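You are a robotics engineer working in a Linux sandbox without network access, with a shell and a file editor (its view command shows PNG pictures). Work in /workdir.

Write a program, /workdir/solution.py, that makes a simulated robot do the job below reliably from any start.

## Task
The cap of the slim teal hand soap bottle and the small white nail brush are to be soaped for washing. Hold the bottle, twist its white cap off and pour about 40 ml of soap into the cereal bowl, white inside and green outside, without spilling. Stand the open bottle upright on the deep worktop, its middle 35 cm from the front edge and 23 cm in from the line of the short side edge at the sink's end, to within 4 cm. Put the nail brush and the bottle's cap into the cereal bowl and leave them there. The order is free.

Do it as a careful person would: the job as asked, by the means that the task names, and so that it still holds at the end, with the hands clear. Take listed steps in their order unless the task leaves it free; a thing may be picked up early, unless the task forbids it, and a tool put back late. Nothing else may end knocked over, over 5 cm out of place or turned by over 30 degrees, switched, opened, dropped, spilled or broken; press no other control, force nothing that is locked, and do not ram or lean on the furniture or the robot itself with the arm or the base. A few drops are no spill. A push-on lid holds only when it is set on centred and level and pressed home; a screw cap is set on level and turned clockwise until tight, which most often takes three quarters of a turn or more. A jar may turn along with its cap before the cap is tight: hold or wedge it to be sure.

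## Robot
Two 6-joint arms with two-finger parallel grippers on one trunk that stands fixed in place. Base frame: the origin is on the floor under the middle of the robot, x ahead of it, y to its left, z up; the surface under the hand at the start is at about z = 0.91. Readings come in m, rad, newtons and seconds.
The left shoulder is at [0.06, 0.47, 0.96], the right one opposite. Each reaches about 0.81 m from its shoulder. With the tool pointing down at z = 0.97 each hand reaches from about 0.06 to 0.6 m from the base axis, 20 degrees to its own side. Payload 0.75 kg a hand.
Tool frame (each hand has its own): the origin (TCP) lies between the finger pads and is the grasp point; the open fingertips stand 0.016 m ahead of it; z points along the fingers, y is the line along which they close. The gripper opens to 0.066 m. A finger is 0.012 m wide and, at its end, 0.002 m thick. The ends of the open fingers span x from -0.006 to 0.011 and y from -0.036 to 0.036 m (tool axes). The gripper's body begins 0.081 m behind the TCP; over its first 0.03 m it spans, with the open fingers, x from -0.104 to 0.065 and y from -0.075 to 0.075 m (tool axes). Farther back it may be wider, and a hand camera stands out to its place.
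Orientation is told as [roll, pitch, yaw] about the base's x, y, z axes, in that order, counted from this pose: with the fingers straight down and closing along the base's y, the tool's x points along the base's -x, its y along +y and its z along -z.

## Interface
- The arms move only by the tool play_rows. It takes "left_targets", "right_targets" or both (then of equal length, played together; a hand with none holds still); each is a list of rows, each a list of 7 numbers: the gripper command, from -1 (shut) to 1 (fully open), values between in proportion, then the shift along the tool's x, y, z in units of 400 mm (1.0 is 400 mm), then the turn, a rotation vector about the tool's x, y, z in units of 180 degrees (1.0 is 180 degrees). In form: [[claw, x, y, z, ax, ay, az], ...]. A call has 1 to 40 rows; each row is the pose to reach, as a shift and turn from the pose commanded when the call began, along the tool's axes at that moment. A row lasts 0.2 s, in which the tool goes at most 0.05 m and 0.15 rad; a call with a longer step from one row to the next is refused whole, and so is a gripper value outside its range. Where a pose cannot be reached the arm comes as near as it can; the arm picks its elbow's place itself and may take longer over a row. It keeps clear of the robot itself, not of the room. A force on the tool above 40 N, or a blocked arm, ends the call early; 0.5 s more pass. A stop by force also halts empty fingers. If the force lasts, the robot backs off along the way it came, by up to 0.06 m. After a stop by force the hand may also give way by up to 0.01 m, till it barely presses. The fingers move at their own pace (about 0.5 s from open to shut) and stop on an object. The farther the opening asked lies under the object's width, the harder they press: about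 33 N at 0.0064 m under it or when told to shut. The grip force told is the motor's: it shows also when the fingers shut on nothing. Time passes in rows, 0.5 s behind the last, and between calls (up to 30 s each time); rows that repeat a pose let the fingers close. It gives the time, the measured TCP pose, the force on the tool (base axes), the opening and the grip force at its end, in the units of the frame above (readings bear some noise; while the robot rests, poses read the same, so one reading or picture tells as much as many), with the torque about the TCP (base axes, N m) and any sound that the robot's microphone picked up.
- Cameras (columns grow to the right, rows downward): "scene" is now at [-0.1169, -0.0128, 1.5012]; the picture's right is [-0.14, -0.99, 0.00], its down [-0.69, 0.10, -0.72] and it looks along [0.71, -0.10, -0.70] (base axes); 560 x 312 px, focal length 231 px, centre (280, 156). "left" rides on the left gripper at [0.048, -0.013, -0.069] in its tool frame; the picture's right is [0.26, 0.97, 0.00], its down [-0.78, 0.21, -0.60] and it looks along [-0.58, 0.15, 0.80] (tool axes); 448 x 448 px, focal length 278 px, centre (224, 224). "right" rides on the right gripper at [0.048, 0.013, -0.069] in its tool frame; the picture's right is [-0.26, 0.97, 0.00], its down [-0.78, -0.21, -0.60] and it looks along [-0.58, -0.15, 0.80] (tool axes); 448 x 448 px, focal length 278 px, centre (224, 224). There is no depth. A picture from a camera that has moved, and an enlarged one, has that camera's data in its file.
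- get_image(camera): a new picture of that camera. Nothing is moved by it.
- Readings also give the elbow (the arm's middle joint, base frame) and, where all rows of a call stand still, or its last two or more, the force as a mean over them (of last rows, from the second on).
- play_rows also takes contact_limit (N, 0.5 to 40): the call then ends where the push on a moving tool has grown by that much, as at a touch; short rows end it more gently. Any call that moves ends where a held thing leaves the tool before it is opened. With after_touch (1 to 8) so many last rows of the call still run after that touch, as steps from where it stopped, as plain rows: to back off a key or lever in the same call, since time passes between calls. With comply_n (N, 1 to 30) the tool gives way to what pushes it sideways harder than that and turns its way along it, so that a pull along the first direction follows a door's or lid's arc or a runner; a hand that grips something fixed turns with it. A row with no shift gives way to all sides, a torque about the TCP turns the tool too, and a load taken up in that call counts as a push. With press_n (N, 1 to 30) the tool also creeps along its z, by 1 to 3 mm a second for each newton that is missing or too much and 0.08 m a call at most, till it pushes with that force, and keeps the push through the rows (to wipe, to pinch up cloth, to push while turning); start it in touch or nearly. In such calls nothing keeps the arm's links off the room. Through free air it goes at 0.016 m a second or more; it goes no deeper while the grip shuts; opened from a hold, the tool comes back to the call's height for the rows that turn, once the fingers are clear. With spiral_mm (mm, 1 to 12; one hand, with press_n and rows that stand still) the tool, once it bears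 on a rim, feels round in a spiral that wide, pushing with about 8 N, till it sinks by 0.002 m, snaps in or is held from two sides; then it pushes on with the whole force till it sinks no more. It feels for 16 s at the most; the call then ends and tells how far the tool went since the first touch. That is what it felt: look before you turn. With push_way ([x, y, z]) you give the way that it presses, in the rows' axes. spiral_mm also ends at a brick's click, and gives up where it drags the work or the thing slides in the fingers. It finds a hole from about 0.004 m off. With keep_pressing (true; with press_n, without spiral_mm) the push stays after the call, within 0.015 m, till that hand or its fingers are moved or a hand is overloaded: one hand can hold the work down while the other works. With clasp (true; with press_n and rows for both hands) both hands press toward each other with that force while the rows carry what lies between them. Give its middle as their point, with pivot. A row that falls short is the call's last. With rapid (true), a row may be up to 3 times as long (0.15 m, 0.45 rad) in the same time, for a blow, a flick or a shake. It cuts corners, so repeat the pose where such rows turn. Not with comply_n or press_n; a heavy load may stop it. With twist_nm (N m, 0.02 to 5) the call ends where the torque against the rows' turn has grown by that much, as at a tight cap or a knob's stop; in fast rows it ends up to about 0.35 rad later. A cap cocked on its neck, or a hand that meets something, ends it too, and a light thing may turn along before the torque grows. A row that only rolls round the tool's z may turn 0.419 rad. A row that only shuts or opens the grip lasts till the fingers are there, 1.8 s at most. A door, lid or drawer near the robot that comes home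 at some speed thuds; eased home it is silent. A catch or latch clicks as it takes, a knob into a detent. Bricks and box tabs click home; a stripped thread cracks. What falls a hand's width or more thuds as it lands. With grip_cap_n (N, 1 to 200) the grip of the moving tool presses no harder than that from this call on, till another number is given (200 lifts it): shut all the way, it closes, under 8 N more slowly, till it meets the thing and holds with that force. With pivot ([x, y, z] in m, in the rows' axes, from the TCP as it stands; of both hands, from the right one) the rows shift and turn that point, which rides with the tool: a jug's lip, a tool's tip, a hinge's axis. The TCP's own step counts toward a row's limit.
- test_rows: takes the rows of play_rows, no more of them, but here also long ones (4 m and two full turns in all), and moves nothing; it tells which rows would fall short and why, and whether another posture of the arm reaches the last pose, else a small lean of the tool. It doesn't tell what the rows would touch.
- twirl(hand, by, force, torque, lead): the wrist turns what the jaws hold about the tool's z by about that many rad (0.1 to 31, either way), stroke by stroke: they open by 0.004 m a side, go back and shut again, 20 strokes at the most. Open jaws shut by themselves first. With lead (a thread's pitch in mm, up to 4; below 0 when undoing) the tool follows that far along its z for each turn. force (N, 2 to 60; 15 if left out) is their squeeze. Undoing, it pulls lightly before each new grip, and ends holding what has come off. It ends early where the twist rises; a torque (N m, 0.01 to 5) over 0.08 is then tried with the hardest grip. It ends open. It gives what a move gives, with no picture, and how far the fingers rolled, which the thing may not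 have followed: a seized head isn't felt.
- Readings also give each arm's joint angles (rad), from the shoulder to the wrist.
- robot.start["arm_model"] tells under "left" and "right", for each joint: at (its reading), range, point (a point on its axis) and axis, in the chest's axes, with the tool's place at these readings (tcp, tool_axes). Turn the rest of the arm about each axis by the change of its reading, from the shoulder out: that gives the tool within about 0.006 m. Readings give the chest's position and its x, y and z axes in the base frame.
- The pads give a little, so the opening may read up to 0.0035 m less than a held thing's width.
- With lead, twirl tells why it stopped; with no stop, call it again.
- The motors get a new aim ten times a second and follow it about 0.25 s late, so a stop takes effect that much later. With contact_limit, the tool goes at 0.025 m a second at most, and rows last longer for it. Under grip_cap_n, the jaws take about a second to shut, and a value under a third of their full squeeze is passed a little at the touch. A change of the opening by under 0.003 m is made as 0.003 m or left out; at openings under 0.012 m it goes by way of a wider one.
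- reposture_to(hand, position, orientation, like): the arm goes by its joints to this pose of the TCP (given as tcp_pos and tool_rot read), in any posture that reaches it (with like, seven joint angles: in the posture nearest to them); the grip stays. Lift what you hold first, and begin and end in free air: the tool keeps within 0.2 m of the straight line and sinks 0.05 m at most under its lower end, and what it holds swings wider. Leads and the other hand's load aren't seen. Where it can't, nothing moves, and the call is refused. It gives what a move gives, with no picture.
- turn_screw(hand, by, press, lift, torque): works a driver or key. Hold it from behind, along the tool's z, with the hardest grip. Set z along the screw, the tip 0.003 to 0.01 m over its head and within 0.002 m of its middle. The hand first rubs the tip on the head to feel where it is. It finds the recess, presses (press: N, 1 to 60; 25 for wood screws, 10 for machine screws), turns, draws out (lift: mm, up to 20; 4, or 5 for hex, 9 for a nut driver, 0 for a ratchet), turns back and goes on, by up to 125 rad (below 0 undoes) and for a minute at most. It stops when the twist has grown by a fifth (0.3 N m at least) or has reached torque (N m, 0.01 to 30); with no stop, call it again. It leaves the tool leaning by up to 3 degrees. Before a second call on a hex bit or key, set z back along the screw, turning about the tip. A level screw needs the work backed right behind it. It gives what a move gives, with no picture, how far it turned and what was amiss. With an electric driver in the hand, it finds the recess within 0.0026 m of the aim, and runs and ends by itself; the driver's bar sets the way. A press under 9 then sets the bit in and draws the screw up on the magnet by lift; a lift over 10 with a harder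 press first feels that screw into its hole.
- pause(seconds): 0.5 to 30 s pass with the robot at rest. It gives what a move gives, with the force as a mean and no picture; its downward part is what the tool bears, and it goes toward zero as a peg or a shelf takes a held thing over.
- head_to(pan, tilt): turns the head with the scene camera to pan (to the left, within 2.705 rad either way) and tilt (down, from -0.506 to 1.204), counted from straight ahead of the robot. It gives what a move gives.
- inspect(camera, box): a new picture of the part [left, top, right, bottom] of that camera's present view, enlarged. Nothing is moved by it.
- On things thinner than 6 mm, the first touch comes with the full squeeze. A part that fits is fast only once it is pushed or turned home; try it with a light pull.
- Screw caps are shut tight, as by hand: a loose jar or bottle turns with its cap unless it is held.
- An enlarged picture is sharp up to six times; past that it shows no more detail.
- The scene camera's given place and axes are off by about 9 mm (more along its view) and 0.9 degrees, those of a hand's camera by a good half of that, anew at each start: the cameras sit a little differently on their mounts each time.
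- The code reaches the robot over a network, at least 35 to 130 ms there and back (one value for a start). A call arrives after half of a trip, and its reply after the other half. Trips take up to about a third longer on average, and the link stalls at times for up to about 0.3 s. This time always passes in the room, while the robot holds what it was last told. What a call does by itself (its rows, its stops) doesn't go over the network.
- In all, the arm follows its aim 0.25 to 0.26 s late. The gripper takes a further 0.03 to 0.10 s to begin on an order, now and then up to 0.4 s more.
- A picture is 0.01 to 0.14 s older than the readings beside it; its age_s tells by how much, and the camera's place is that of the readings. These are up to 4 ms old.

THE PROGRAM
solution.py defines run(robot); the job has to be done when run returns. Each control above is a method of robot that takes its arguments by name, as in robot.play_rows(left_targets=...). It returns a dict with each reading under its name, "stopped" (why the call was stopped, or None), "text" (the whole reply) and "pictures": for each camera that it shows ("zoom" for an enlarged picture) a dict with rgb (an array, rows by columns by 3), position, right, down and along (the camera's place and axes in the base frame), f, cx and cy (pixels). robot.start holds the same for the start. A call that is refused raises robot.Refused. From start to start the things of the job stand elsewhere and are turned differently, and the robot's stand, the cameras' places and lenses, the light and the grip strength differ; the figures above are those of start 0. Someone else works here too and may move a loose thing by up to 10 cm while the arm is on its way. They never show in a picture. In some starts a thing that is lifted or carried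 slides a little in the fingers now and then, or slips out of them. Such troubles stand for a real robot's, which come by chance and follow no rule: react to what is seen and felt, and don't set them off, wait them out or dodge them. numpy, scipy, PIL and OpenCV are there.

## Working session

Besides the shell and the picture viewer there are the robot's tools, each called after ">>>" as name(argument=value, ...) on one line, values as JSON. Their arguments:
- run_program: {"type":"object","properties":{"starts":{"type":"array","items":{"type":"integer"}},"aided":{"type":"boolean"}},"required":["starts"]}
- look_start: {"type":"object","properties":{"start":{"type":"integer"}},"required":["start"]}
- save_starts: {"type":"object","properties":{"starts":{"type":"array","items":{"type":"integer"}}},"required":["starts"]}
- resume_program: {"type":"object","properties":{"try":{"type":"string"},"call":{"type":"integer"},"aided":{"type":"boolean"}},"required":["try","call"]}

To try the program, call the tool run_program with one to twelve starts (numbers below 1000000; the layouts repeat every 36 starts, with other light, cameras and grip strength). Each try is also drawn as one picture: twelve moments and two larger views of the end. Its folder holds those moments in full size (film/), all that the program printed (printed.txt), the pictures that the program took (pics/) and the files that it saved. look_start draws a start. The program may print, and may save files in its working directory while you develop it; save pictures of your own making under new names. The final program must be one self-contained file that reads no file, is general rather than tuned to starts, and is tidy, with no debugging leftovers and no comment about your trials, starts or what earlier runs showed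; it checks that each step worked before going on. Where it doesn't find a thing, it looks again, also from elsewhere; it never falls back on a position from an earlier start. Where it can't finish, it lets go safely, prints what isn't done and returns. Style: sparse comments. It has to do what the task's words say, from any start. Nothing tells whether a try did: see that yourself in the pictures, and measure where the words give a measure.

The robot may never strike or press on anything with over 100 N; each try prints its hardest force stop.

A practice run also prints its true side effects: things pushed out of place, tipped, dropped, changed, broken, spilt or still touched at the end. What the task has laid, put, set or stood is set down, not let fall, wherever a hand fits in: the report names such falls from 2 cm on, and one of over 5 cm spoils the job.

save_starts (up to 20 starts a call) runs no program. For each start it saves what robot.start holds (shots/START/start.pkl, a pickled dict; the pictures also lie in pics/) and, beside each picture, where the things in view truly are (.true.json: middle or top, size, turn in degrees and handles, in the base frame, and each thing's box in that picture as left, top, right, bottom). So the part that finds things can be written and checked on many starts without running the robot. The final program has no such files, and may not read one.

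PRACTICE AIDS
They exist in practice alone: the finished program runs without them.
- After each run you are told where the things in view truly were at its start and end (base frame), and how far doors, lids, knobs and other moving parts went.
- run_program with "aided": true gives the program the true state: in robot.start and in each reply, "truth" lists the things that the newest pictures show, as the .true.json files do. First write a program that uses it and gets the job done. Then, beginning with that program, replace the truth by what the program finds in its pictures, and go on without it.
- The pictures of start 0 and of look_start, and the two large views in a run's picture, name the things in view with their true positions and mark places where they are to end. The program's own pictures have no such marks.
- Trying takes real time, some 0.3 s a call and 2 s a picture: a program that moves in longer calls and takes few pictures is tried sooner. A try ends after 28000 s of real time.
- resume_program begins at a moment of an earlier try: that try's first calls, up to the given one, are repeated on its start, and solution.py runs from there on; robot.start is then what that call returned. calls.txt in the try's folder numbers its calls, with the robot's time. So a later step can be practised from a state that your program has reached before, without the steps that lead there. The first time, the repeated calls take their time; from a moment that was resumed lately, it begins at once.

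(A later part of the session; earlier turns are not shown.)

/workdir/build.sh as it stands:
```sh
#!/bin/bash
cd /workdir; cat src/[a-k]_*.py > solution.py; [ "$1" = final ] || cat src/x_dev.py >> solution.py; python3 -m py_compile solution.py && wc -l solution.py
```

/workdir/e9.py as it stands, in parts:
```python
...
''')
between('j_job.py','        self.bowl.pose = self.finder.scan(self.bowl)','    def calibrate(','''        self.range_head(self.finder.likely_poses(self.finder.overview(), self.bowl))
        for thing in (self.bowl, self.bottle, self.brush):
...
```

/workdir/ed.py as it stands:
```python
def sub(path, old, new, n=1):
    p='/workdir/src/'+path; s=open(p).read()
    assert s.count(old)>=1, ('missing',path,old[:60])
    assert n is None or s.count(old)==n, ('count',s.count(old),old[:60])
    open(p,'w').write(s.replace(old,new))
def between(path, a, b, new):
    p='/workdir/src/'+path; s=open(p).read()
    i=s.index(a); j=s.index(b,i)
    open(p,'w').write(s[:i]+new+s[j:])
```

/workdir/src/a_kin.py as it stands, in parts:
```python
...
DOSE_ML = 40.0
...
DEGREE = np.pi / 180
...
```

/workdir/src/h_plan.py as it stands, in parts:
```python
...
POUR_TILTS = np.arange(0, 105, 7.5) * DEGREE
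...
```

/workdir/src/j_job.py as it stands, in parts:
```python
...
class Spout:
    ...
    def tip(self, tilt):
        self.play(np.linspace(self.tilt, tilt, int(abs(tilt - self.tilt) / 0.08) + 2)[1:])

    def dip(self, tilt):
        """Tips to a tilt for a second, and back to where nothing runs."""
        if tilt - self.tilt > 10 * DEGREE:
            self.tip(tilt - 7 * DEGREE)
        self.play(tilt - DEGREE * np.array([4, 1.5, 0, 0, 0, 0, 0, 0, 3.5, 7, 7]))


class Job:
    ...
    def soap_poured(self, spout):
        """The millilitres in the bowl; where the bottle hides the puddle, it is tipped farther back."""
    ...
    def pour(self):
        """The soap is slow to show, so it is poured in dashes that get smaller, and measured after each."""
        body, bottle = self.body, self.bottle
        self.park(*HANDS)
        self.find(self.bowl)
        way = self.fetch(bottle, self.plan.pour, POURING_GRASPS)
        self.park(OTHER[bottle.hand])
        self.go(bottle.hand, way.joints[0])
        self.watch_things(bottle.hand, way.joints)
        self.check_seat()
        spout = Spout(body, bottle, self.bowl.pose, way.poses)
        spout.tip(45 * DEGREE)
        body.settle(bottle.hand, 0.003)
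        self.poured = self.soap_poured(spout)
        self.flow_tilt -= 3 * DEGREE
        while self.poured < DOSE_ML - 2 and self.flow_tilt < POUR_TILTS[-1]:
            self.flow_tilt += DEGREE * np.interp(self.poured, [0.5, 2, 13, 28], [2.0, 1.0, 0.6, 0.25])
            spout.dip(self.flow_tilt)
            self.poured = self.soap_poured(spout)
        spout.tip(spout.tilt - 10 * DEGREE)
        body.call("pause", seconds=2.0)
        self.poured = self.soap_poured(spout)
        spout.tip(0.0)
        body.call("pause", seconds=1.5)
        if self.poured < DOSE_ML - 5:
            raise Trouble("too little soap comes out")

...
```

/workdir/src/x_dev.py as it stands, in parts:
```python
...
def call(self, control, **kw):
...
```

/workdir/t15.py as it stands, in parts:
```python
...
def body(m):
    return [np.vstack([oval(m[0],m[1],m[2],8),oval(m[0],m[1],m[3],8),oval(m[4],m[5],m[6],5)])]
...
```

View /workdir/v/a.png

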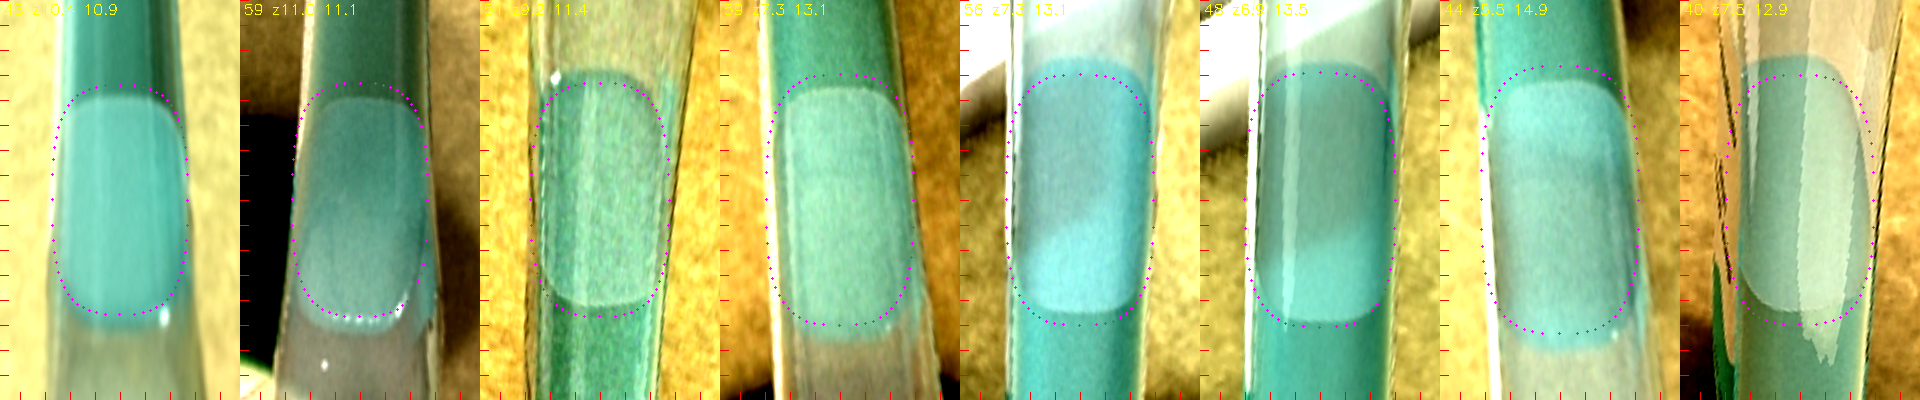

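```bash
cd /workdir; cat > /tmp/e.py <<'EOF'
import sys; sys.path.insert(0,'/workdir')
from ed import *
sub('j_job.py', '''        while self.poured < DOSE_ML - 2 and self.flow_tilt < POUR_TILTS[-1]:
            self.flow_tilt += DEGREE * np.interp(self.poured, [0.5, 2, 13, 28], [2.0, 1.0, 0.6, 0.25])
            spout.dip(self.flow_tilt)
            self.poured = self.soap_poured(spout)
        spout.tip(spout.tilt - 10 * DEGREE)
        body.call("pause", seconds=2.0)
        self.poured = self.soap_poured(spout)
        spout.tip(0.0)
''', '''        while self.poured < DOSE_ML and self.flow_tilt < POUR_TILTS[-1]:
            self.flow_tilt += DEGREE * np.interp(self.poured, [0.5, 2, 13, 28], [2.0, 1.0, 0.6, 0.25])
            spout.dip(self.flow_tilt)
            self.poured = self.soap_poured(spout)
            if self.poured >= DOSE_ML:
                body.call("pause", seconds=2.0)
                self.poured = self.soap_poured(spout)
        spout.tip(0.0)
''')
sub('j_job.py', '''        """The soap is slow to show, so it is poured in dashes that get smaller, and measured after each."""
''', '''        """Pours in dashes that get smaller, measuring after each. The gauge reads high by about half a dash."""
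''')
EOF
python3 /tmp/e.py; ./build.sh; cat t43.py; grep -h "gauge" runs/031_start*/dev.txt | awk '{print $(NF-6), $(NF-4)}' | awk 'BEGIN{p=0}{ if($2==d) printf("%s->%s  ",p,$1); p=$1; d=$2}'
```

```text
2226 solution.py
from t38 import *
ims=[]
for s in sys.argv[2:]:
    run=sys.argv[1]+'_start'+s
    G={int(l[1:4]):l.split('gauge')[1].split()[0] for l in open('runs/%s/dev.txt'%run) if 'gauge' in l}
    L=[e for e in load(run) if e['kind']=='rim' and not e['close'] and e['n'] in G]
    out=[]
    for e in L[-10:]:
        v=view_of(e); B=Pose(*e['fit']); p=puddle(v,B,0.016+B.p[2]-TABLE); out.append('%s/%.1f'%(G[e['n']],p[0][2]*1000 if p else 0))
    print(s,*out)
    for e in L[-6:]:
        v=view_of(e); B=Pose(*e['fit']); c=np.int32(v.project(B.p+.05*UP)); im=np.pad(e['rgb'],((200,200),(200,200),(0,0)))[c[1]+200-170:c[1]+200+130,c[0]+200-160:c[0]+200+160].copy()
        ims.append(label(im,s+' '+G[e['n']]))
sheet(ims,6,'v/b.png',w=320)
0->0.0  43.1->39.6  46.8->43.0  52.2->47.2  42.6->42.8  43.5->40.5  45.4->41.9  50.8->45.8  40.9->37.5  49.0->45.4  44.7->40.3  53.3->48.5  43.5->44.4  
```

```bash
cd /workdir; cat > /tmp/e.py <<'EOF'
import sys; sys.path.insert(0,'/workdir')
from ed import *
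sub('j_job.py', '''            if self.poured >= DOSE_ML:
                body.call("pause", seconds=2.0)
''', '''            if self.poured >= DOSE_ML:
                spout.tip(spout.tilt - 10 * DEGREE)
                body.call("pause", seconds=2.0)
''')
EOF
python3 /tmp/e.py; ./build.sh
```

```text
2227 solution.py
```

>>> run_program(starts=[60,61,62,63,64,65,66,67,68,69,70,53], aided=true)

```text
start 60: the program ran to its end; ended at 366 s after 312 calls; force stops 0; side effects: none; picture: runs/033_start60/film.png
truly, at the start (base frame, m): hand soap bottle middle [0.594, -0.179, 0.991], turned 58.0 degrees; cereal bowl middle [0.418, -0.243, 0.944], turned -76.0 degrees; deep worktop top [0.69, 0.27, 0.91], turned -90.0 degrees; nail brush middle [0.356, -0.039, 0.929], turned -171.0 degrees; lid middle [0.594, -0.179, 1.068], turned 58.0 degrees; mug middle [0.42, 0.432, 0.957], turned -90.0 degrees; mug middle [0.42, 0.582, 0.957], turned -90.0 degrees; scrubbing brush middle [0.42, 0.293, 0.952], turned -90.0 degrees; tumbler middle [0.42, 0.75, 0.956], turned -90.0 degrees; side plate middle [0.663, 0.44, 0.92], turned -90.0 degrees
truly, at the end (base frame, m): hand soap bottle middle [0.648, -0.146, 0.991], turned -12.0 degrees; cereal bowl middle [0.418, -0.243, 0.944], turned -76.0 degrees; deep worktop top [0.69, 0.27, 0.91], turned -90.0 degrees; nail brush middle [0.423, -0.253, 0.952], turned 113.0 degrees; lid middle [0.424, -0.245, 0.925], turned -64.0 degrees; mug middle [0.42, 0.432, 0.957], turned -90.0 degrees; mug middle [0.42, 0.582, 0.957], turned -90.0 degrees; scrubbing brush middle [0.42, 0.293, 0.952], turned -90.0 degrees; tumbler middle [0.42, 0.75, 0.956], turned -90.0 degrees; side plate middle [0.663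, 0.44, 0.92], turned -90.0 degrees
truly, parts that move: soap pump slides from 0 (shut) to 13 (open) mm: -0 at the start, -0 to -0 on the way, -0 at the end; wide utensil drawer slides from 0 (shut) to 420 (open) mm: 0 at the start, 0 to 0 on the way, 0 at the end; kettle lid turns from 0 (shut) to 82 (open) degrees: -0 at the start, -0 to -0 on the way, -0 at the end; cutlery drawer slides from 0 (shut) to 420 (open) mm: 0 at the start, 0 to 0 on the way, 0 at the end
86 Trouble in unscrewing the cap: the bottle has slid in the fingers
END 365 s, poured 42.8 off goal 4

start 61: the program ran to its end; ended at 350 s after 273 calls; force stops 0; side effects: none; picture: runs/033_start61/film.png
truly, at the start (base frame, m): hand soap bottle middle [0.542, 0.14, 0.991], turned -173.0 degrees; cereal bowl middle [0.368, 0.082, 0.944], turned 87.0 degrees; deep worktop top [0.64, 0.52, 0.91], turned -90.0 degrees; nail brush middle [0.376, 0.288, 0.929], turned -92.0 degrees; lid middle [0.542, 0.14, 1.068], turned -173.0 degrees; scrubbing brush middle [0.37, 0.543, 0.952], turned -90.0 degrees; cucumber end middle [0.575, 0.335, 0.933], turned -90.0 degrees; carrot top middle [0.6, 0.29, 0.933], turned -90.0 degrees
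truly, at the end (base frame, m): hand soap bottle middle [0.606, 0.097, 0.991], turned 120.0 degrees; cereal bowl middle [0.368, 0.082, 0.944], turned 87.0 degrees; deep worktop top [0.64, 0.52, 0.91], turned -90.0 degrees; nail brush middle [0.371, 0.067, 0.947], turned 4.0 degrees; lid middle [0.375, 0.096, 0.925], turned 66.0 degrees; scrubbing brush middle [0.37, 0.543, 0.952], turned -90.0 degrees; mug middle [0.37, 0.682, 0.957], turned -90.0 degrees; potato middle [0.585, 0.435, 0.939], turned -70.0 degrees; cucumber end middle [0.575, 0.335, 0.933], turned -90.0 degrees; carrot top middle [0.6, 0.29, 0.933], turned -90.0 degrees; spoon middle [0.605, 0.547, 0.919], turned -10.0 degrees; plastic board middle [0.63, 0.36, 0.915], turned -90.0 degrees; potato middle [0.66, 0.415, 0.939], turned -20.0 degrees; squeezed lime half middle [0.65, 0.325, 0.932], turned -90.0 degrees; mug middle [0.37, 0.832, 0.957], turned -90.0 degrees; side plate middle [0.613, 0.69, 0.92], turned -90.0 degrees
truly, parts that move: cutlery drawer slides from 0 (shut) to 420 (open) mm: 0 at the start, 0 to 0 on the way, 0 at the end; kettle lid turns from 0 (shut) to 82 (open) degrees: -0 at the start, -0 to -0 on the way, -0 at the end
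END 343 s, poured 45.3 off goal 7

start 62: the program ran to its end; ended at 487 s after 377 calls; force stops 4, the hardest at 40 N; side effects: none; picture: runs/033_start62/film.png
truly, at the start (base frame, m): hand soap bottle middle [0.577, 0.19, 0.991], turned 41.0 degrees; cereal bowl middle [0.589, 0.0, 0.944], turned 59.0 degrees; deep worktop top [0.69, 0.57, 0.91], turned -90.0 degrees; nail brush middle [0.436, 0.257, 0.929], turned -152.0 degrees; lid middle [0.577, 0.19, 1.068], turned 41.0 degrees
truly, at the end (base frame, m): hand soap bottle middle [0.655, 0.147, 0.991], turned -60.0 degrees; cereal bowl middle [0.589, 0.0, 0.944], turned 58.0 degrees; deep worktop top [0.69, 0.57, 0.91], turned -90.0 degrees; nail brush middle [0.589, 0.0, 0.939], turned 159.0 degrees; scrubbing brush middle [0.42, 0.593, 0.952], turned -90.0 degrees; mug middle [0.42, 0.732, 0.957], turned -90.0 degrees; potato middle [0.635, 0.485, 0.939], turned -70.0 degrees; cucumber end middle [0.625, 0.385, 0.933], turned -90.0 degrees; carrot top middle [0.65, 0.34, 0.933], turned -90.0 degrees; plastic board middle [0.68, 0.41, 0.915], turned -90.0 degrees
truly, parts that move: cutlery drawer slides from 0 (shut) to 420 (open) mm: 0 at the start, 0 to 0 on the way, 0 at the end; kettle lid turns from 0 (shut) to 82 (open) degrees: -0 at the start, -0 to -0 on the way, -0 at the end; towel drawer slides from 0 (shut) to 420 (open) mm: 0 at the start, 0 to 0 on the way, 0 at the end
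97 Trouble in unscrewing the cap: the bottle has slid in the fingers
145 Trouble in unscrewing the cap: the bottle has slid in the fingers
385 Trouble in putting the cap in the bowl: the right arm stopped short (stopped in row 1 (right hand): the force 
390 Trouble in putting the cap in the bowl: the right arm stopped short (stopped in row 1 (right hand): the force 
450 Trouble in putting the cap in the bowl: the right arm stopped short (stopped in row 1 (right hand): the force 
456 Trouble in putting the cap in the bowl: the right arm stopped short (stopped in row 1 (right hand): the force 
END 478 s, poured 42.4 off goal 6

start 63: the program ran to its end; ended at 323 s after 242 calls; force stops 0; side effects: none; picture: runs/033_start63/film.png
truly, at the start (base frame, m): hand soap bottle middle [0.519, 0.055, 0.991], turned 171.0 degrees; cereal bowl middle [0.382, -0.083, 0.944], turned 87.0 degrees; deep worktop top [0.64, 0.42, 0.91], turned -90.0 degrees; nail brush middle [0.452, 0.201, 0.929], turned -179.0 degrees; lid middle [0.519, 0.055, 1.068], turned 171.0 degrees; scrubbing brush middle [0.37, 0.443, 0.952], turned -90.0 degrees; cucumber end middle [0.575, 0.235, 0.933], turned -90.0 degrees; carrot top middle [0.6, 0.19, 0.933], turned -90.0 degrees; potato middle [0.585, 0.335, 0.939], turned -70.0 degrees; squeezed lime half middle [0.65, 0.225, 0.932], turned -90.0 degrees; plastic board middle [0.63, 0.26, 0.915], turned -90.0 degrees
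truly, at the end (base frame, m): hand soap bottle middle [0.604, 0.001, 0.991], turned 129.0 degrees; cereal bowl middle [0.382, -0.083, 0.944], turned 87.0 degrees; deep worktop top [0.64, 0.42, 0.91], turned -90.0 degrees; nail brush middle [0.379, -0.074, 0.952], turned 135.0 degrees; scrubbing brush middle [0.37, 0.443, 0.952], turned -90.0 degrees; mug middle [0.37, 0.582, 0.957], turned -90.0 degrees; mug middle [0.37, 0.732, 0.957], turned -90.0 degrees; potato middle [0.585, 0.335, 0.939], turned -70.0 degrees; side plate middle [0.613, 0.59, 0.92], turned -90.0 degrees; spoon middle [0.605, 0.447, 0.919], turned -10.0 degrees; cucumber end middle [0.575, 0.235, 0.933], turned -90.0 degrees; potato middle [0.66, 0.315, 0.939], turned -20.0 degrees
truly, parts that move: cutlery drawer slides from 0 (shut) to 420 (open) mm: 0 at the start, 0 to 0 on the way, 0 at the end; kettle lid turns from 0 (shut) to 82 (open) degrees: -0 at the start, -0 to -0 on the way, -0 at the end
END 315 s, poured 45.4 off goal 4

start 64: the program ran to its end; ended at 406 s after 313 calls; force stops 0; side effects: none; picture: runs/033_start64/film.png
truly, at the start (base frame, m): hand soap bottle middle [0.564, 0.207, 0.991], turned 88.0 degrees; cereal bowl middle [0.401, 0.006, 0.944], turned -66.0 degrees; deep worktop top [0.69, 0.57, 0.91], turned -90.0 degrees; nail brush middle [0.405, 0.274, 0.929], turned 118.0 degrees; lid middle [0.564, 0.207, 1.068], turned 88.0 degrees; scrubbing brush middle [0.42, 0.593, 0.952], turned -90.0 degrees; cucumber end middle [0.625, 0.385, 0.933], turned -90.0 degrees; carrot top middle [0.65, 0.34, 0.933], turned -90.0 degrees
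truly, at the end (base frame, m): hand soap bottle middle [0.65, 0.145, 0.991], turned -166.0 degrees; cereal bowl middle [0.391, -0.023, 0.944], turned -47.0 degrees; deep worktop top [0.69, 0.57, 0.91], turned -90.0 degrees; nail brush middle [0.389, -0.039, 0.938], turned 175.0 degrees; lid middle [0.405, -0.006, 0.925], turned -84.0 degrees; scrubbing brush middle [0.42, 0.593, 0.952], turned -90.0 degrees; mug middle [0.42, 0.732, 0.957], turned -90.0 degrees; potato middle [0.635, 0.485, 0.939], turned -70.0 degrees; cucumber end middle [0.625, 0.385, 0.933], turned -90.0 degrees; carrot top middle [0.65, 0.34, 0.933], turned -90.0 degrees; plastic board middle [0.68, 0.41, 0.915], turned -90.0 degrees
truly, parts that move: cutlery drawer slides from 0 (shut) to 420 (open) mm: 0 at the start, 0 to 0 on the way, 0 at the end; kettle lid turns from 0 (shut) to 82 (open) degrees: -0 at the start, -0 to -0 on the way, -0 at the end; towel drawer slides from 0 (shut) to 420 (open) mm: 0 at the start, 0 to 0 on the way, 0 at the end
86 Trouble in unscrewing the cap: the bowl has been moved
107 Trouble in unscrewing the cap: the fingers didn't shut well on the cap
122 Trouble in unscrewing the cap: the bottle has slid in the fingers
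225 Trouble in pouring the soap: the bottle has slid in the fingers
END 405 s, poured 51.4 off goal 5

start 65: the program ran to its end; ended at 447 s after 325 calls; force stops 0; side effects: none; picture: runs/033_start65/film.png
truly, at the start (base frame, m): hand soap bottle middle [0.586, 0.003, 0.991], turned 131.0 degrees; cereal bowl middle [0.479, -0.16, 0.944], turned -156.0 degrees; deep worktop top [0.69, 0.37, 0.91], turned -90.0 degrees; nail brush middle [0.409, 0.138, 0.929], turned 160.0 degrees; lid middle [0.586, 0.003, 1.068], turned 131.0 degrees; scrubbing brush middle [0.42, 0.393, 0.952], turned -90.0 degrees; cucumber end middle [0.625, 0.185, 0.933], turned -90.0 degrees
truly, at the end (base frame, m): hand soap bottle middle [0.651, -0.05, 0.991], turned -175.0 degrees; cereal bowl middle [0.479, -0.16, 0.944], turned -156.0 degrees; deep worktop top [0.69, 0.37, 0.91], turned -90.0 degrees; nail brush middle [0.495, -0.165, 0.938], turned 71.0 degrees; lid middle [0.465, -0.157, 0.925], turned 55.0 degrees; mug middle [0.42, 0.532, 0.957], turned -90.0 degrees; scrubbing brush middle [0.42, 0.393, 0.952], turned -90.0 degrees; mug middle [0.42, 0.682, 0.957], turned -90.0 degrees; side plate middle [0.663, 0.54, 0.92], turned -90.0 degrees; potato middle [0.635, 0.285, 0.939], turned -70.0 degrees; tumbler middle [0.42, 0.85, 0.956], turned -90.0 degrees; spoon middle [0.655, 0.397, 0.919], turned -10.0 degrees
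truly, parts that move: wide utensil drawer slides from 0 (shut) to 420 (open) mm: 0 at the start, 0 to 0 on the way, 0 at the end; cutlery drawer slides from 0 (shut) to 420 (open) mm: 0 at the start, 0 to 0 on the way, 0 at the end; kettle lid turns from 0 (shut) to 82 (open) degrees: -0 at the start, -0 to -0 on the way, -0 at the end
END 439 s, poured 44.0 off goal 1

start 66: the program ran to its end; ended at 361 s after 294 calls; force stops 0; side effects: none; picture: runs/033_start66/film.png
truly, at the start (base frame, m): hand soap bottle middle [0.606, 0.005, 0.991], turned -107.0 degrees; cereal bowl middle [0.603, -0.213, 0.944], turned -9.0 degrees; deep worktop top [0.69, 0.37, 0.91], turned -90.0 degrees; nail brush middle [0.419, 0.077, 0.929], turned 96.0 degrees; lid middle [0.606, 0.005, 1.068], turned -107.0 degrees; mug middle [0.42, 0.532, 0.957], turned -90.0 degrees; scrubbing brush middle [0.42, 0.393, 0.952], turned -90.0 degrees; mug middle [0.42, 0.682, 0.957], turned -90.0 degrees; potato middle [0.635, 0.285, 0.939], turned -70.0 degrees; side plate middle [0.663, 0.54, 0.92], turned -90.0 degrees
truly, at the end (base frame, m): hand soap bottle middle [0.653, -0.049, 0.991], turned -160.0 degrees; cereal bowl middle [0.603, -0.213, 0.944], turned -9.0 degrees; deep worktop top [0.69, 0.37, 0.91], turned -90.0 degrees; nail brush middle [0.597, -0.213, 0.948], turned 1.0 degrees; lid middle [0.623, -0.214, 0.925], turned -151.0 degrees; mug middle [0.42, 0.532, 0.957], turned -90.0 degrees; scrubbing brush middle [0.42, 0.393, 0.952], turned -90.0 degrees; mug middle [0.42, 0.682, 0.957], turned -90.0 degrees; side plate middle [0.663, 0.54, 0.92], turned -90.0 degrees; potato middle [0.635, 0.285, 0.939], turned -70.0 degrees
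truly, parts that move: cutlery drawer slides from 0 (shut) to 420 (open) mm: 0 at the start, 0 to 0 on the way, 0 at the end; kettle lid turns from 0 (shut) to 82 (open) degrees: -0 at the start, -0 to -0 on the way, -0 at the end; towel drawer slides from 0 (shut) to 420 (open) mm: 0 at the start, 0 to 0 on the way, 0 at the end
END 354 s, poured 47.5 off goal 3

start 67: the program ran to its end; ended at 393 s after 286 calls; force stops 0; side effects: none; picture: runs/033_start67/film.png
truly, at the start (base frame, m): hand soap bottle middle [0.549, -0.102, 0.991], turned -118.0 degrees; cereal bowl middle [0.365, -0.181, 0.944], turned 53.0 degrees; deep worktop top [0.64, 0.32, 0.91], turned -90.0 degrees; nail brush middle [0.397, 0.172, 0.929], turned 126.0 degrees; lid middle [0.549, -0.102, 1.068], turned -118.0 degrees; mug middle [0.37, 0.482, 0.957], turned -90.0 degrees; scrubbing brush middle [0.37, 0.343, 0.952], turned -90.0 degrees; mug middle [0.37, 0.632, 0.957], turned -90.0 degrees; side plate middle [0.613, 0.49, 0.92], turned -90.0 degrees; tumbler middle [0.37, 0.8, 0.956], turned -90.0 degrees; potato middle [0.585, 0.235, 0.939], turned -70.0 degrees; spoon middle [0.605, 0.347, 0.919], turned -10.0 degrees
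truly, at the end (base frame, m): hand soap bottle middle [0.603, -0.099, 0.991], turned 160.0 degrees; cereal bowl middle [0.365, -0.181, 0.944], turned 53.0 degrees; deep worktop top [0.64, 0.32, 0.91], turned -90.0 degrees; nail brush middle [0.361, -0.192, 0.943], turned 162.0 degrees; lid middle [0.363, -0.159, 0.925], turned -94.0 degrees; mug middle [0.37, 0.482, 0.957], turned -90.0 degrees; scrubbing brush middle [0.37, 0.343, 0.952], turned -90.0 degrees; mug middle [0.37, 0.632, 0.957], turned -90.0 degrees; side plate middle [0.613, 0.49, 0.92], turned -90.0 degrees; tumbler middle [0.37, 0.8, 0.956], turned -90.0 degrees; potato middle [0.585, 0.235, 0.939], turned -70.0 degrees; spoon middle [0.605, 0.347, 0.919], turned -10.0 degrees; wide utensil drawer middle [0.465, 0.568, 0.756], slid to 0.0 (shut 0.0, open 0.42)
truly, parts that move: wide utensil drawer slides from 0 (shut) to 420 (open) mm: 0 at the start, 0 to 0 on the way, 0 at the end; soap pump slides from 0 (shut) to 13 (open) mm: -0 at the start, -0 to -0 on the way, -0 at the end; kettle lid turns from 0 (shut) to 82 (open) degrees: -0 at the start, -0 to -0 on the way, -0 at the end; cutlery drawer slides from 0 (shut) to 420 (open) mm: 0 at the start, 0 to 0 on the way, 0 at the end; towel drawer slides from 0 (shut) to 420 (open) mm: 0 at the start, 0 to 0 on the way, 0 at the end
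END 386 s, poured 41.8 off goal 3

start 68: the program ran to its end; ended at 355 s after 293 calls; force stops 0; side effects: none; picture: runs/033_start68/film.png
truly, at the start (base frame, m): hand soap bottle middle [0.539, -0.157, 0.991], turned -153.0 degrees; cereal bowl middle [0.38, -0.191, 0.944], turned -25.0 degrees; deep worktop top [0.64, 0.32, 0.91], turned -90.0 degrees; nail brush middle [0.454, -0.021, 0.929], turned 103.0 degrees; lid middle [0.539, -0.157, 1.068], turned -153.0 degrees; mug middle [0.37, 0.482, 0.957], turned -90.0 degrees; scrubbing brush middle [0.37, 0.343, 0.952], turned -90.0 degrees; mug middle [0.37, 0.632, 0.957], turned -90.0 degrees; side plate middle [0.613, 0.49, 0.92], turned -90.0 degrees; potato middle [0.585, 0.235, 0.939], turned -70.0 degrees; spoon middle [0.605, 0.347, 0.919], turned -10.0 degrees; wide utensil drawer middle [0.465, 0.568, 0.756], slid to 0.0 (shut 0.0, open 0.42)
truly, at the end (base frame, m): hand soap bottle middle [0.607, -0.102, 0.991], turned 165.0 degrees; cereal bowl middle [0.38, -0.191, 0.944], turned -25.0 degrees; deep worktop top [0.64, 0.32, 0.91], turned -90.0 degrees; nail brush middle [0.376, -0.193, 0.941], turned 104.0 degrees; lid middle [0.401, -0.19, 0.926], turned 132.0 degrees; mug middle [0.37, 0.482, 0.957], turned -90.0 degrees; scrubbing brush middle [0.37, 0.343, 0.952], turned -90.0 degrees; mug middle [0.37, 0.632, 0.957], turned -90.0 degrees; side plate middle [0.613, 0.49, 0.92], turned -90.0 degrees; tumbler middle [0.37, 0.8, 0.956], turned -90.0 degrees; potato middle [0.585, 0.235, 0.939], turned -70.0 degrees; spoon middle [0.605, 0.347, 0.919], turned -10.0 degrees; wide utensil drawer middle [0.465, 0.568, 0.756], slid to 0.0 (shut 0.0, open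 0.42)
truly, parts that move: wide utensil drawer slides from 0 (shut) to 420 (open) mm: 0 at the start, 0 to 0 on the way, 0 at the end; soap pump slides from 0 (shut) to 13 (open) mm: -0 at the start, -0 to -0 on the way, -0 at the end; kettle lid turns from 0 (shut) to 82 (open) degrees: -0 at the start, -0 to -0 on the way, -0 at the end; cutlery drawer slides from 0 (shut) to 420 (open) mm: 0 at the start, 0 to 0 on the way, 0 at the end
164 Trouble in pouring the soap: the bottle has slid in the fingers
END 347 s, poured 41.1 off goal 7

start 69: the program ran to its end; ended at 368 s after 278 calls; force stops 0; side effects: none; picture: runs/033_start69/film.png
truly, at the start (base frame, m): hand soap bottle middle [0.559, -0.102, 0.991], turned 15.0 degrees; cereal bowl middle [0.353, -0.188, 0.944], turned -111.0 degrees; deep worktop top [0.64, 0.32, 0.91], turned -90.0 degrees; nail brush middle [0.39, 0.08, 0.929], turned 4.0 degrees; lid middle [0.559, -0.102, 1.068], turned 15.0 degrees; mug middle [0.37, 0.482, 0.957], turned -90.0 degrees; scrubbing brush middle [0.37, 0.343, 0.952], turned -90.0 degrees; mug middle [0.37, 0.632, 0.957], turned -90.0 degrees; side plate middle [0.613, 0.49, 0.92], turned -90.0 degrees; tumbler middle [0.37, 0.8, 0.956], turned -90.0 degrees; potato middle [0.585, 0.235, 0.939], turned -70.0 degrees; spoon middle [0.605, 0.347, 0.919], turned -10.0 degrees; wide utensil drawer middle [0.465, 0.568, 0.756], slid to 0.0 (shut 0.0, open 0.42)
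truly, at the end (base frame, m): hand soap bottle middle [0.608, -0.099, 0.991], turned -10.0 degrees; cereal bowl middle [0.358, -0.19, 0.944], turned -109.0 degrees; deep worktop top [0.64, 0.32, 0.91], turned -90.0 degrees; nail brush middle [0.352, -0.187, 0.948], turned 148.0 degrees; lid middle [0.375, -0.204, 0.925], turned -174.0 degrees; mug middle [0.37, 0.482, 0.957], turned -90.0 degrees; scrubbing brush middle [0.37, 0.343, 0.952], turned -90.0 degrees; mug middle [0.37, 0.632, 0.957], turned -90.0 degrees; side plate middle [0.613, 0.49, 0.92], turned -90.0 degrees; tumbler middle [0.37, 0.8, 0.956], turned -90.0 degrees; potato middle [0.585, 0.235, 0.939], turned -70.0 degrees; spoon middle [0.605, 0.347, 0.919], turned -10.0 degrees; wide utensil drawer middle [0.465, 0.568, 0.756], slid to 0.0 (shut 0.0, open 0.42)
truly, parts that move: wide utensil drawer slides from 0 (shut) to 420 (open) mm: 0 at the start, 0 to 0 on the way, 0 at the end; soap pump slides from 0 (shut) to 13 (open) mm: -0 at the start, -0 to -0 on the way, -0 at the end; kettle lid turns from 0 (shut) to 82 (open) degrees: -0 at the start, -0 to -0 on the way, -0 at the end; cutlery drawer slides from 0 (shut) to 420 (open) mm: 0 at the start, 0 to 0 on the way, 0 at the end; towel drawer slides from 0 (shut) to 420 (open) mm: 0 at the start, 0 to 0 on the way, 0 at the end
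END 360 s, poured 40.4 off goal 8

start 70: the program ran to its end; ended at 402 s after 307 calls; force stops 0; side effects: none; picture: runs/033_start70/film.png
truly, at the start (base frame, m): hand soap bottle middle [0.517, 0.1, 0.991], turned -45.0 degrees; cereal bowl middle [0.53, -0.028, 0.944], turned -87.0 degrees; deep worktop top [0.64, 0.52, 0.91], turned -90.0 degrees; nail brush middle [0.326, 0.265, 0.929], turned -118.0 degrees; lid middle [0.517, 0.1, 1.068], turned -45.0 degrees
truly, at the end (base frame, m): hand soap bottle middle [0.608, 0.094, 0.991], turned -54.0 degrees; cereal bowl middle [0.53, -0.028, 0.944], turned -87.0 degrees; deep worktop top [0.64, 0.52, 0.91], turned -90.0 degrees; nail brush middle [0.536, -0.031, 0.948], turned -107.0 degrees; scrubbing brush middle [0.37, 0.543, 0.952], turned -90.0 degrees; mug middle [0.37, 0.682, 0.957], turned -90.0 degrees; potato middle [0.585, 0.435, 0.939], turned -70.0 degrees; cucumber end middle [0.575, 0.335, 0.933], turned -90.0 degrees; carrot top middle [0.6, 0.29, 0.933], turned -90.0 degrees; spoon middle [0.605, 0.547, 0.919], turned -10.0 degrees; plastic board middle [0.63, 0.36, 0.915], turned -90.0 degrees; potato middle [0.66, 0.415, 0.939], turned -20.0 degrees; squeezed lime half middle [0.65, 0.325, 0.932], turned -90.0 degrees; mug middle [0.37, 0.832, 0.957], turned -90.0 degrees; side plate middle [0.613, 0.69, 0.92], turned -90.0 degrees
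truly, parts that move: cutlery drawer slides from 0 (shut) to 420 (open) mm: 0 at the start, 0 to 0 on the way, 0 at the end; kettle lid turns from 0 (shut) to 82 (open) degrees: -0 at the start, -0 to -0 on the way, -0 at the end; towel drawer slides from 0 (shut) to 420 (open) mm: 0 at the start, 0 to 0 on the way, 0 at the end
END 394 s, poured 43.9 off goal 10

start 53: the program ran to its end; ended at 406 s after 312 calls; force stops 0; side effects: none; picture: runs/033_start53/film.png
truly, at the start (base frame, m): hand soap bottle middle [0.559, -0.084, 0.991], turned 173.0 degrees; cereal bowl middle [0.384, -0.129, 0.944], turned 18.0 degrees; deep worktop top [0.64, 0.32, 0.91], turned -90.0 degrees; nail brush middle [0.398, 0.104, 0.929], turned 4.0 degrees; lid middle [0.559, -0.084, 1.068], turned 173.0 degrees; mug middle [0.37, 0.482, 0.957], turned -90.0 degrees; scrubbing brush middle [0.37, 0.343, 0.952], turned -90.0 degrees; mug middle [0.37, 0.632, 0.957], turned -90.0 degrees; side plate middle [0.613, 0.49, 0.92], turned -90.0 degrees; tumbler middle [0.37, 0.8, 0.956], turned -90.0 degrees; potato middle [0.585, 0.235, 0.939], turned -70.0 degrees; spoon middle [0.605, 0.347, 0.919], turned -10.0 degrees
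truly, at the end (base frame, m): hand soap bottle middle [0.609, -0.097, 0.991], turned -102.0 degrees; cereal bowl middle [0.384, -0.129, 0.944], turned 18.0 degrees; deep worktop top [0.64, 0.32, 0.91], turned -90.0 degrees; nail brush middle [0.392, -0.142, 0.937], turned -147.0 degrees; lid middle [0.382, -0.107, 0.925], turned -54.0 degrees; mug middle [0.37, 0.482, 0.957], turned -90.0 degrees; scrubbing brush middle [0.37, 0.343, 0.952], turned -90.0 degrees; mug middle [0.37, 0.632, 0.957], turned -90.0 degrees; side plate middle [0.613, 0.49, 0.92], turned -90.0 degrees; tumbler middle [0.37, 0.8, 0.956], turned -90.0 degrees; potato middle [0.585, 0.235, 0.939], turned -70.0 degrees; spoon middle [0.605, 0.347, 0.919], turned -10.0 degrees; wide utensil drawer middle [0.465, 0.568, 0.756], slid to 0.0 (shut 0.0, open 0.42)
truly, parts that move: wide utensil drawer slides from 0 (shut) to 420 (open) mm: 0 at the start, 0 to 0 on the way, 0 at the end; soap pump slides from 0 (shut) to 13 (open) mm: -0 at the start, -0 to -0 on the way, -0 at the end; kettle lid turns from 0 (shut) to 82 (open) degrees: -0 at the start, -0 to -0 on the way, -0 at the end; cutlery drawer slides from 0 (shut) to 420 (open) mm: 0 at the start, 0 to 0 on the way, 0 at the end; towel drawer slides from 0 (shut) to 420 (open) mm: 0 at the start, 0 to 0 on the way, 0 at the end
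225 Trouble in standing the bottle in its place: the bottle has slid in the fingers
END 398 s, poured 46.2 off goal 9
```

```bash
cd /workdir; sed -n '/> sink cap/,$p' runs/033_start62/dev.txt | grep -v " down " | cut -c1-230 | head -70; echo; echo ==== 64; sed -n '/> uncap/,/> stand/p' runs/033_start64/dev.txt | grep -v " down " | cut -c1-160 | head -100
```

```text
[268 343.1] > sink cap
[268 343.1] > put_down cap 0.25
[273 351.8]    held cap off (tool axes) [10.  1. -2.] tilt true/own 2 0 w 0.0252
[277 357.1]    grip right 0.054 0.0542 lag [ 1.  0. -1.]
[279 358.9]    left cap [0.355, -0.016, 0.917] yaw 0.0 tilt 0 meant [ 0.363 -0.023  0.91 ]
[279 358.9] > pick cap right 
[280 361.7]    grip right 0.054 0.0542 lag [-1. -0.  3.]
[283 370.1]    respot cap head no score 0.18 share 0.26 shift [-0.  0.] err [ 2. -3.] yaw 0
[283 370.1]    spot cap head no score 0.25 share 0.00 shift [-36. -76.] err [-34. -79.] yaw 0
[285 370.1]    respot cap hand OK score 0.91 share 0.91 shift [ 4. -0.] err [ 6. -3.] yaw 0
[288 372.6]    respot cap head no score 0.14 share 0.00 shift [-3. -1.] err [ 3. -4.] yaw 0
[288 372.6]    spot cap head no score 0.25 share 0.00 shift [-40. -76.] err [-34. -79.] yaw 0
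[290 372.6]    respot cap hand OK score 0.90 share 1.00 shift [0. 0.] err [ 6. -3.] yaw 0
[295 378.6]    grip right 0.0 0.0253 lag [0. 1. 2.]
[299 384.7] !! play_rows stopped in row 1 (right hand): the force on the tool passed its limit at 40 N (the readings are from after the stop); the commanded pose is now the measured one None ["right joints allow a turn about the t
[299 384.7] ## Trouble in putting the cap in the bowl: the right arm stopped short (stopped in row 1 (right hand): the force on the tool passed its limit at 40 N (the readings are from after the stop); the commanded pose is now th
[301 385.5]    held cap off (tool axes) [-2. -5. -2.] tilt true/own 15 14 w 0.0253
[303 385.5] > sink cap
[305 389.6] !! play_rows stopped in row 1 (right hand): the force on the tool passed its limit at 40 N (the readings are from after the stop); the commanded pose is now the measured one None ["right joints allow a turn about the t
[305 389.6] ## Trouble in putting the cap in the bowl: the right arm stopped short (stopped in row 1 (right hand): the force on the tool passed its limit at 40 N (the readings are from after the stop); the commanded pose is now th
[309 390.4] > sink nail brush
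[310 390.4] > pick nail brush left 
[312 401.6]    grip left 0.054 0.054 lag [-5.  0.  2.]
[314 406.8]    held cap off (tool axes) [ 4.  3. -1.] tilt true/own 46 46 w 0.0253
[314 406.8]    respot nail brush head no score -0.00 share 0.11 shift [-17.  -4.] err [-13.  -5.] yaw -17
[314 406.8]    spot nail brush head no score 0.25 share 0.00 shift [ 76. -64.] err [ 80. -66.] yaw -13
[316 406.8]    respot nail brush hand OK score 0.97 share 0.90 shift [-2. -0.] err [ 2. -2.] yaw 0
[319 409.4]    respot nail brush head no score 0.01 share 0.08 shift [-13.  11.] err [-11.   8.] yaw -1
[319 409.4]    spot nail brush head no score 0.25 share 0.00 shift [ 64. -60.] err [ 66. -62.] yaw -13
[321 409.4]    respot nail brush hand OK score 0.91 share 0.85 shift [-0.  0.] err [ 2. -2.] yaw 0
[323 413.0]    grip left 0.0 0.0269 lag [ 1.  1. -1.]
[326 417.3]    held nail brush off (tool axes) [-1. -2. -4.] tilt true/own 10 10 w 0.0269
[326 417.3]    respot bottle head no score 0.09 share 0.25 shift [-0. -0.] err [ 1. -3.] yaw -14
[326 417.3]    spot bottle head no score 0.14 share 0.15 shift [-83. -14.] err [-82. -17.] yaw -2
[328 419.2]    respot bottle head no score 0.15 share 0.27 shift [-3. -1.] err [-2. -4.] yaw -15
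[328 419.2]    spot bottle head no score 0.17 share 0.27 shift [ 1. -1.] err [ 2. -4.] yaw 4
[331 422.0]    rim hand True share 0.50 err [ 2. -3.] yaw 0
[336 427.8]    grip left 0.036 0.0359 lag [-1. -0. -3.]
[338 429.8]    left nail brush [0.588, 0.0, 0.939] yaw 159.0 tilt 4 meant [ 0.591 -0.003  0.917]
[338 429.8]    in soap nail brush hand True
[340 429.8]    spot bottle head no score 0.12 share 0.11 shift [ 1. -3.] err [ 2. -6.] yaw 9
[340 429.8] > sink cap
[345 449.9] !! play_rows stopped in row 1 (right hand): the force on the tool passed its limit at 40 N (the readings are from after the stop); the commanded pose is now the measured one None ["right joints allow a turn about the t
[345 449.9] ## Trouble in putting the cap in the bowl: the right arm stopped short (stopped in row 1 (right hand): the force on the tool passed its limit at 40 N (the readings are from after the stop); the commanded pose is now th
[347 450.7]    held cap off (tool axes) [-3. -5. -2.] tilt true/own 11 14 w 0.0253
[348 450.7] > sink cap
[351 455.6] !! play_rows stopped in row 1 (right hand): the force on the tool passed its limit at 40 N (the readings are from after the stop); the commanded pose is now the measured one None ["right joints allow a turn about the t
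[351 455.6] ## Trouble in putting the cap in the bowl: the right arm stopped short (stopped in row 1 (right hand): the force on the tool passed its limit at 40 N (the readings are from after the stop); the commanded pose is now th
[354 456.4] > sink cap
[359 462.3]    rim hand True share 0.93 err [ 4. -4.] yaw 0
[363 468.3]    grip right 0.036 0.0363 lag [2. 0. 9.]
[365 470.1]    left cap [0.578, -0.02, 0.931] yaw -28.0 tilt 90 meant [ 0.579 -0.018  0.917]
[365 470.1]    in soap cap hand True
[367 470.1] > check_result
[373 478.3] END poured 42.44158935546875 goal [0.653 0.147 0.91 ] {'hand soap bottle': ([0.655, 0.147, 0.991], 0), 'cereal bowl': ([0.589, 0.0, 0.944], 0), 'nail brush': ([0.589, 0.0, 0.939], 4), 'lid': ([0.578, -0.02, 0.931], 90)
[375 482.7]    spot bottle hand OK score 0.53 share 0.96 shift [-1.  3.] err [-0.  0.] yaw -3

==== 64
[ 52  63.4] > uncap
[ 53  63.4] > pick bottle left 
[ 55  68.6]    spot bottle hand OK score 0.60 share 0.98 shift [0. 2.] err [1. 3.] yaw -1
[ 57  69.9]    grip left 0.066 0.0661 lag [ 1. -1.  4.]
[ 73  80.9]    grip left 0.0 0.0284 lag [ 2. -1.  1.]
[ 74  82.3]    width left bottle 0.0284 -> 0.0267
[ 76  85.8]    held bottle off (tool axes) [29. -0. 11.] tilt true/own 30 29 w 0.0267
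[ 76  85.8]    MOVED bowl [0.401, 0.006, 0.944] -> [0.391, -0.023, 0.944] yaw -66.0 -47.0 tilt 0
[ 76  85.8]    respot bowl head no score 0.29 share 0.87 shift [ -9. -29.] err [5. 1.] yaw 0
[ 76  85.8]    spot bowl head OK score 0.81 share 0.87 shift [ -9. -29.] err [5. 1.] yaw 0
[ 76  85.8] ## Trouble in unscrewing the cap: the bowl has been moved
[ 78  87.5]    spot bowl head OK score 0.89 share 1.00 shift [ -9. -29.] err [5. 1.] yaw 0
[ 79  87.5] > uncap
[ 81  90.3]    held bottle off (tool axes) [29. -1. 16.] tilt true/own 27 34 w 0.0267
[ 84  92.0]    seat [28. -0. 13.] deg -10 sure 0.18
[ 85  93.4]    grip right 0.054 0.0539 lag [-3. -1.  2.]
[ 90  99.6]    cap shift [ -7.3  -2.5 -17. ] share 0.98 err [-8. -2. 17.]
[ 93 102.5]    cap shift [-3.   0.8 -1.4] share 0.79 err [-11.  -1.  16.]
[ 96 106.8]    grip right 0.0 0.0 lag [-0.  1. -1.]
[ 96 106.8] ## Trouble in unscrewing the cap: the fingers didn't shut well on the cap
[ 97 108.2]    grip right 0.054 0.0545 lag [-0.  1. -1.]
[100 109.6] > uncap
[100 109.6] > put_down bottle 0.91
[109 121.6]    seat [31.  0. 11.] deg -10 sure 0.61
[109 121.6] ## Trouble in unscrewing the cap: the bottle has slid in the fingers
[111 122.6]    held bottle off (tool axes) [ 1. -1.  1.] tilt true/own 10 10 w 0.0264
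[112 122.6] > uncap
[112 122.6] > put_down bottle 0.96
[117 127.9]    seat [1. 0. 1.] deg -0 sure 0.56
[124 136.4]    grip left 0.066 0.0655 lag [-2. -0. 19.]
[126 138.6]    left bottle [0.61, 0.046, 0.991] yaw 110.0 tilt 0 meant [0.609 0.05  0.91 ]
[126 138.6]    MOVED cap [0.608, 0.048, 1.128] -> [0.61, 0.046, 1.068] yaw 110.0 110.0 tilt 0
[126 138.6] > pick bottle left 
[128 141.9]    spot bottle hand OK score 0.65 share 0.98 shift [-1.  1.] err [1. 3.] yaw 1
[129 143.1]    grip left 0.066 0.0655 lag [-1.  0.  8.]
[147 155.1]    grip left 0.0 0.0284 lag [ 1. -0.  2.]
[150 160.8]    held bottle off (tool axes) [11. -1.  7.] tilt true/own 28 33 w 0.0275
[155 164.3]    seat [10. -0.  4.] deg -5 sure 0.30
[156 165.5]    grip right 0.054 0.0545 lag [-3. -2.  2.]
[159 170.1]    cap shift [  2.4  -3.  -12.8] share 1.00 err [ 1. -4. -2.]
[164 174.9]    cap shift [ 1.8 -0.6 -1.9] share 1.00 err [ 2. -5. -4.]
[170 182.2]    grip right 0.0 0.0261 lag [0. 1. 3.]
[172 186.8]    grip right 0.042 0.0426 lag [-1.  2.  3.]
[174 191.0]    grip right 0.0 0.0258 lag [-0.  0.  1.]
[176 195.6]    grip right 0.042 0.0423 lag [-2.  1.  1.]
[179 200.6]    grip right 0.0 0.0252 lag [ 0. -0. -2.]
[183 206.7]    held cap off (tool axes) [ 0.  4. -7.] tilt true/own 33 34 w 0.0252
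[184 206.7] > pour
[187 217.0]    held bottle off (tool axes) [12. -1.  5.] tilt true/own 2 0 w 0.0275
[187 217.0]    held cap off (tool axes) [ 9. -1. -2.] tilt true/own 14 17 w 0.0252
[191 224.8]    held bottle off (tool axes) [15. -1.  7.] tilt true/own 2 0 w 0.0273
[192 224.8]    seat [16. -0.  7.] deg -3 sure 0.60
[192 224.8] ## Trouble in pouring the soap: the bottle has slid in the fingers
[193 224.8]    held bottle off (tool axes) [-1. -1. -0.] tilt true/own 2 3 w 0.0273
[194 224.8] > pour
[198 232.3]    held bottle off (tool axes) [ 8. -2. -1.] tilt true/own 1 1 w 0.0267
[202 240.9]    held bottle off (tool axes) [17. -1.  2.] tilt true/own 1 0 w 0.0264
[203 240.9]    seat [18. -0.  3.] deg 0 sure 0.60
[205 243.8]    gauge 0.0 dip 0.0 rim 1.00 z -0.3
[208 248.1]    gauge 0.0 dip 69.0 rim 1.00 z -0.3
[210 251.0]    gauge 0.0 dip 71.0 rim 1.00 z -0.4
[212 253.9]    gauge 0.0 dip 73.0 rim 1.00 z -0.4
[214 256.9]    gauge 0.0 dip 75.0 rim 1.00 z -0.4
[216 259.8]    gauge 0.0 dip 77.0 rim 1.00 z -0.4
[218 262.6]    gauge 0.0 dip 79.0 rim 1.00 z -0.4
[220 265.6]    gauge 1.2 dip 81.0 rim 1.00 z -0.6
[222 268.5]    gauge 7.0 dip 82.6 rim 1.00 z -0.7
[224 271.4]    gauge 11.3 dip 83.4 rim 1.00 z -0.7
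[226 274.3]    gauge 13.0 dip 84.0 rim 1.00 z -0.7
[228 277.2]    gauge 16.6 dip 84.6 rim 1.00 z -0.8
[230 280.1]    gauge 19.9 dip 85.2 rim 1.00 z -0.8
[232 283.0]    gauge 26.1 dip 85.6 rim 1.00 z -0.8
[234 286.0]    gauge 30.6 dip 85.9 rim 1.00 z -0.6
[236 288.9]    gauge 33.3 dip 86.1 rim 0.99 z -0.6
[238 291.9]    gauge 37.6 dip 86.4 rim 1.00 z -0.8
[240 294.8]    gauge 39.6 dip 86.6 rim 1.00 z -0.8
[242 297.7]    gauge 56.6 dip 86.9 rim 1.00 z -0.8
[245 301.6]    gauge 51.4 dip 86.9 rim 1.00 z -0.0
[249 307.6] > stand_bottle
```

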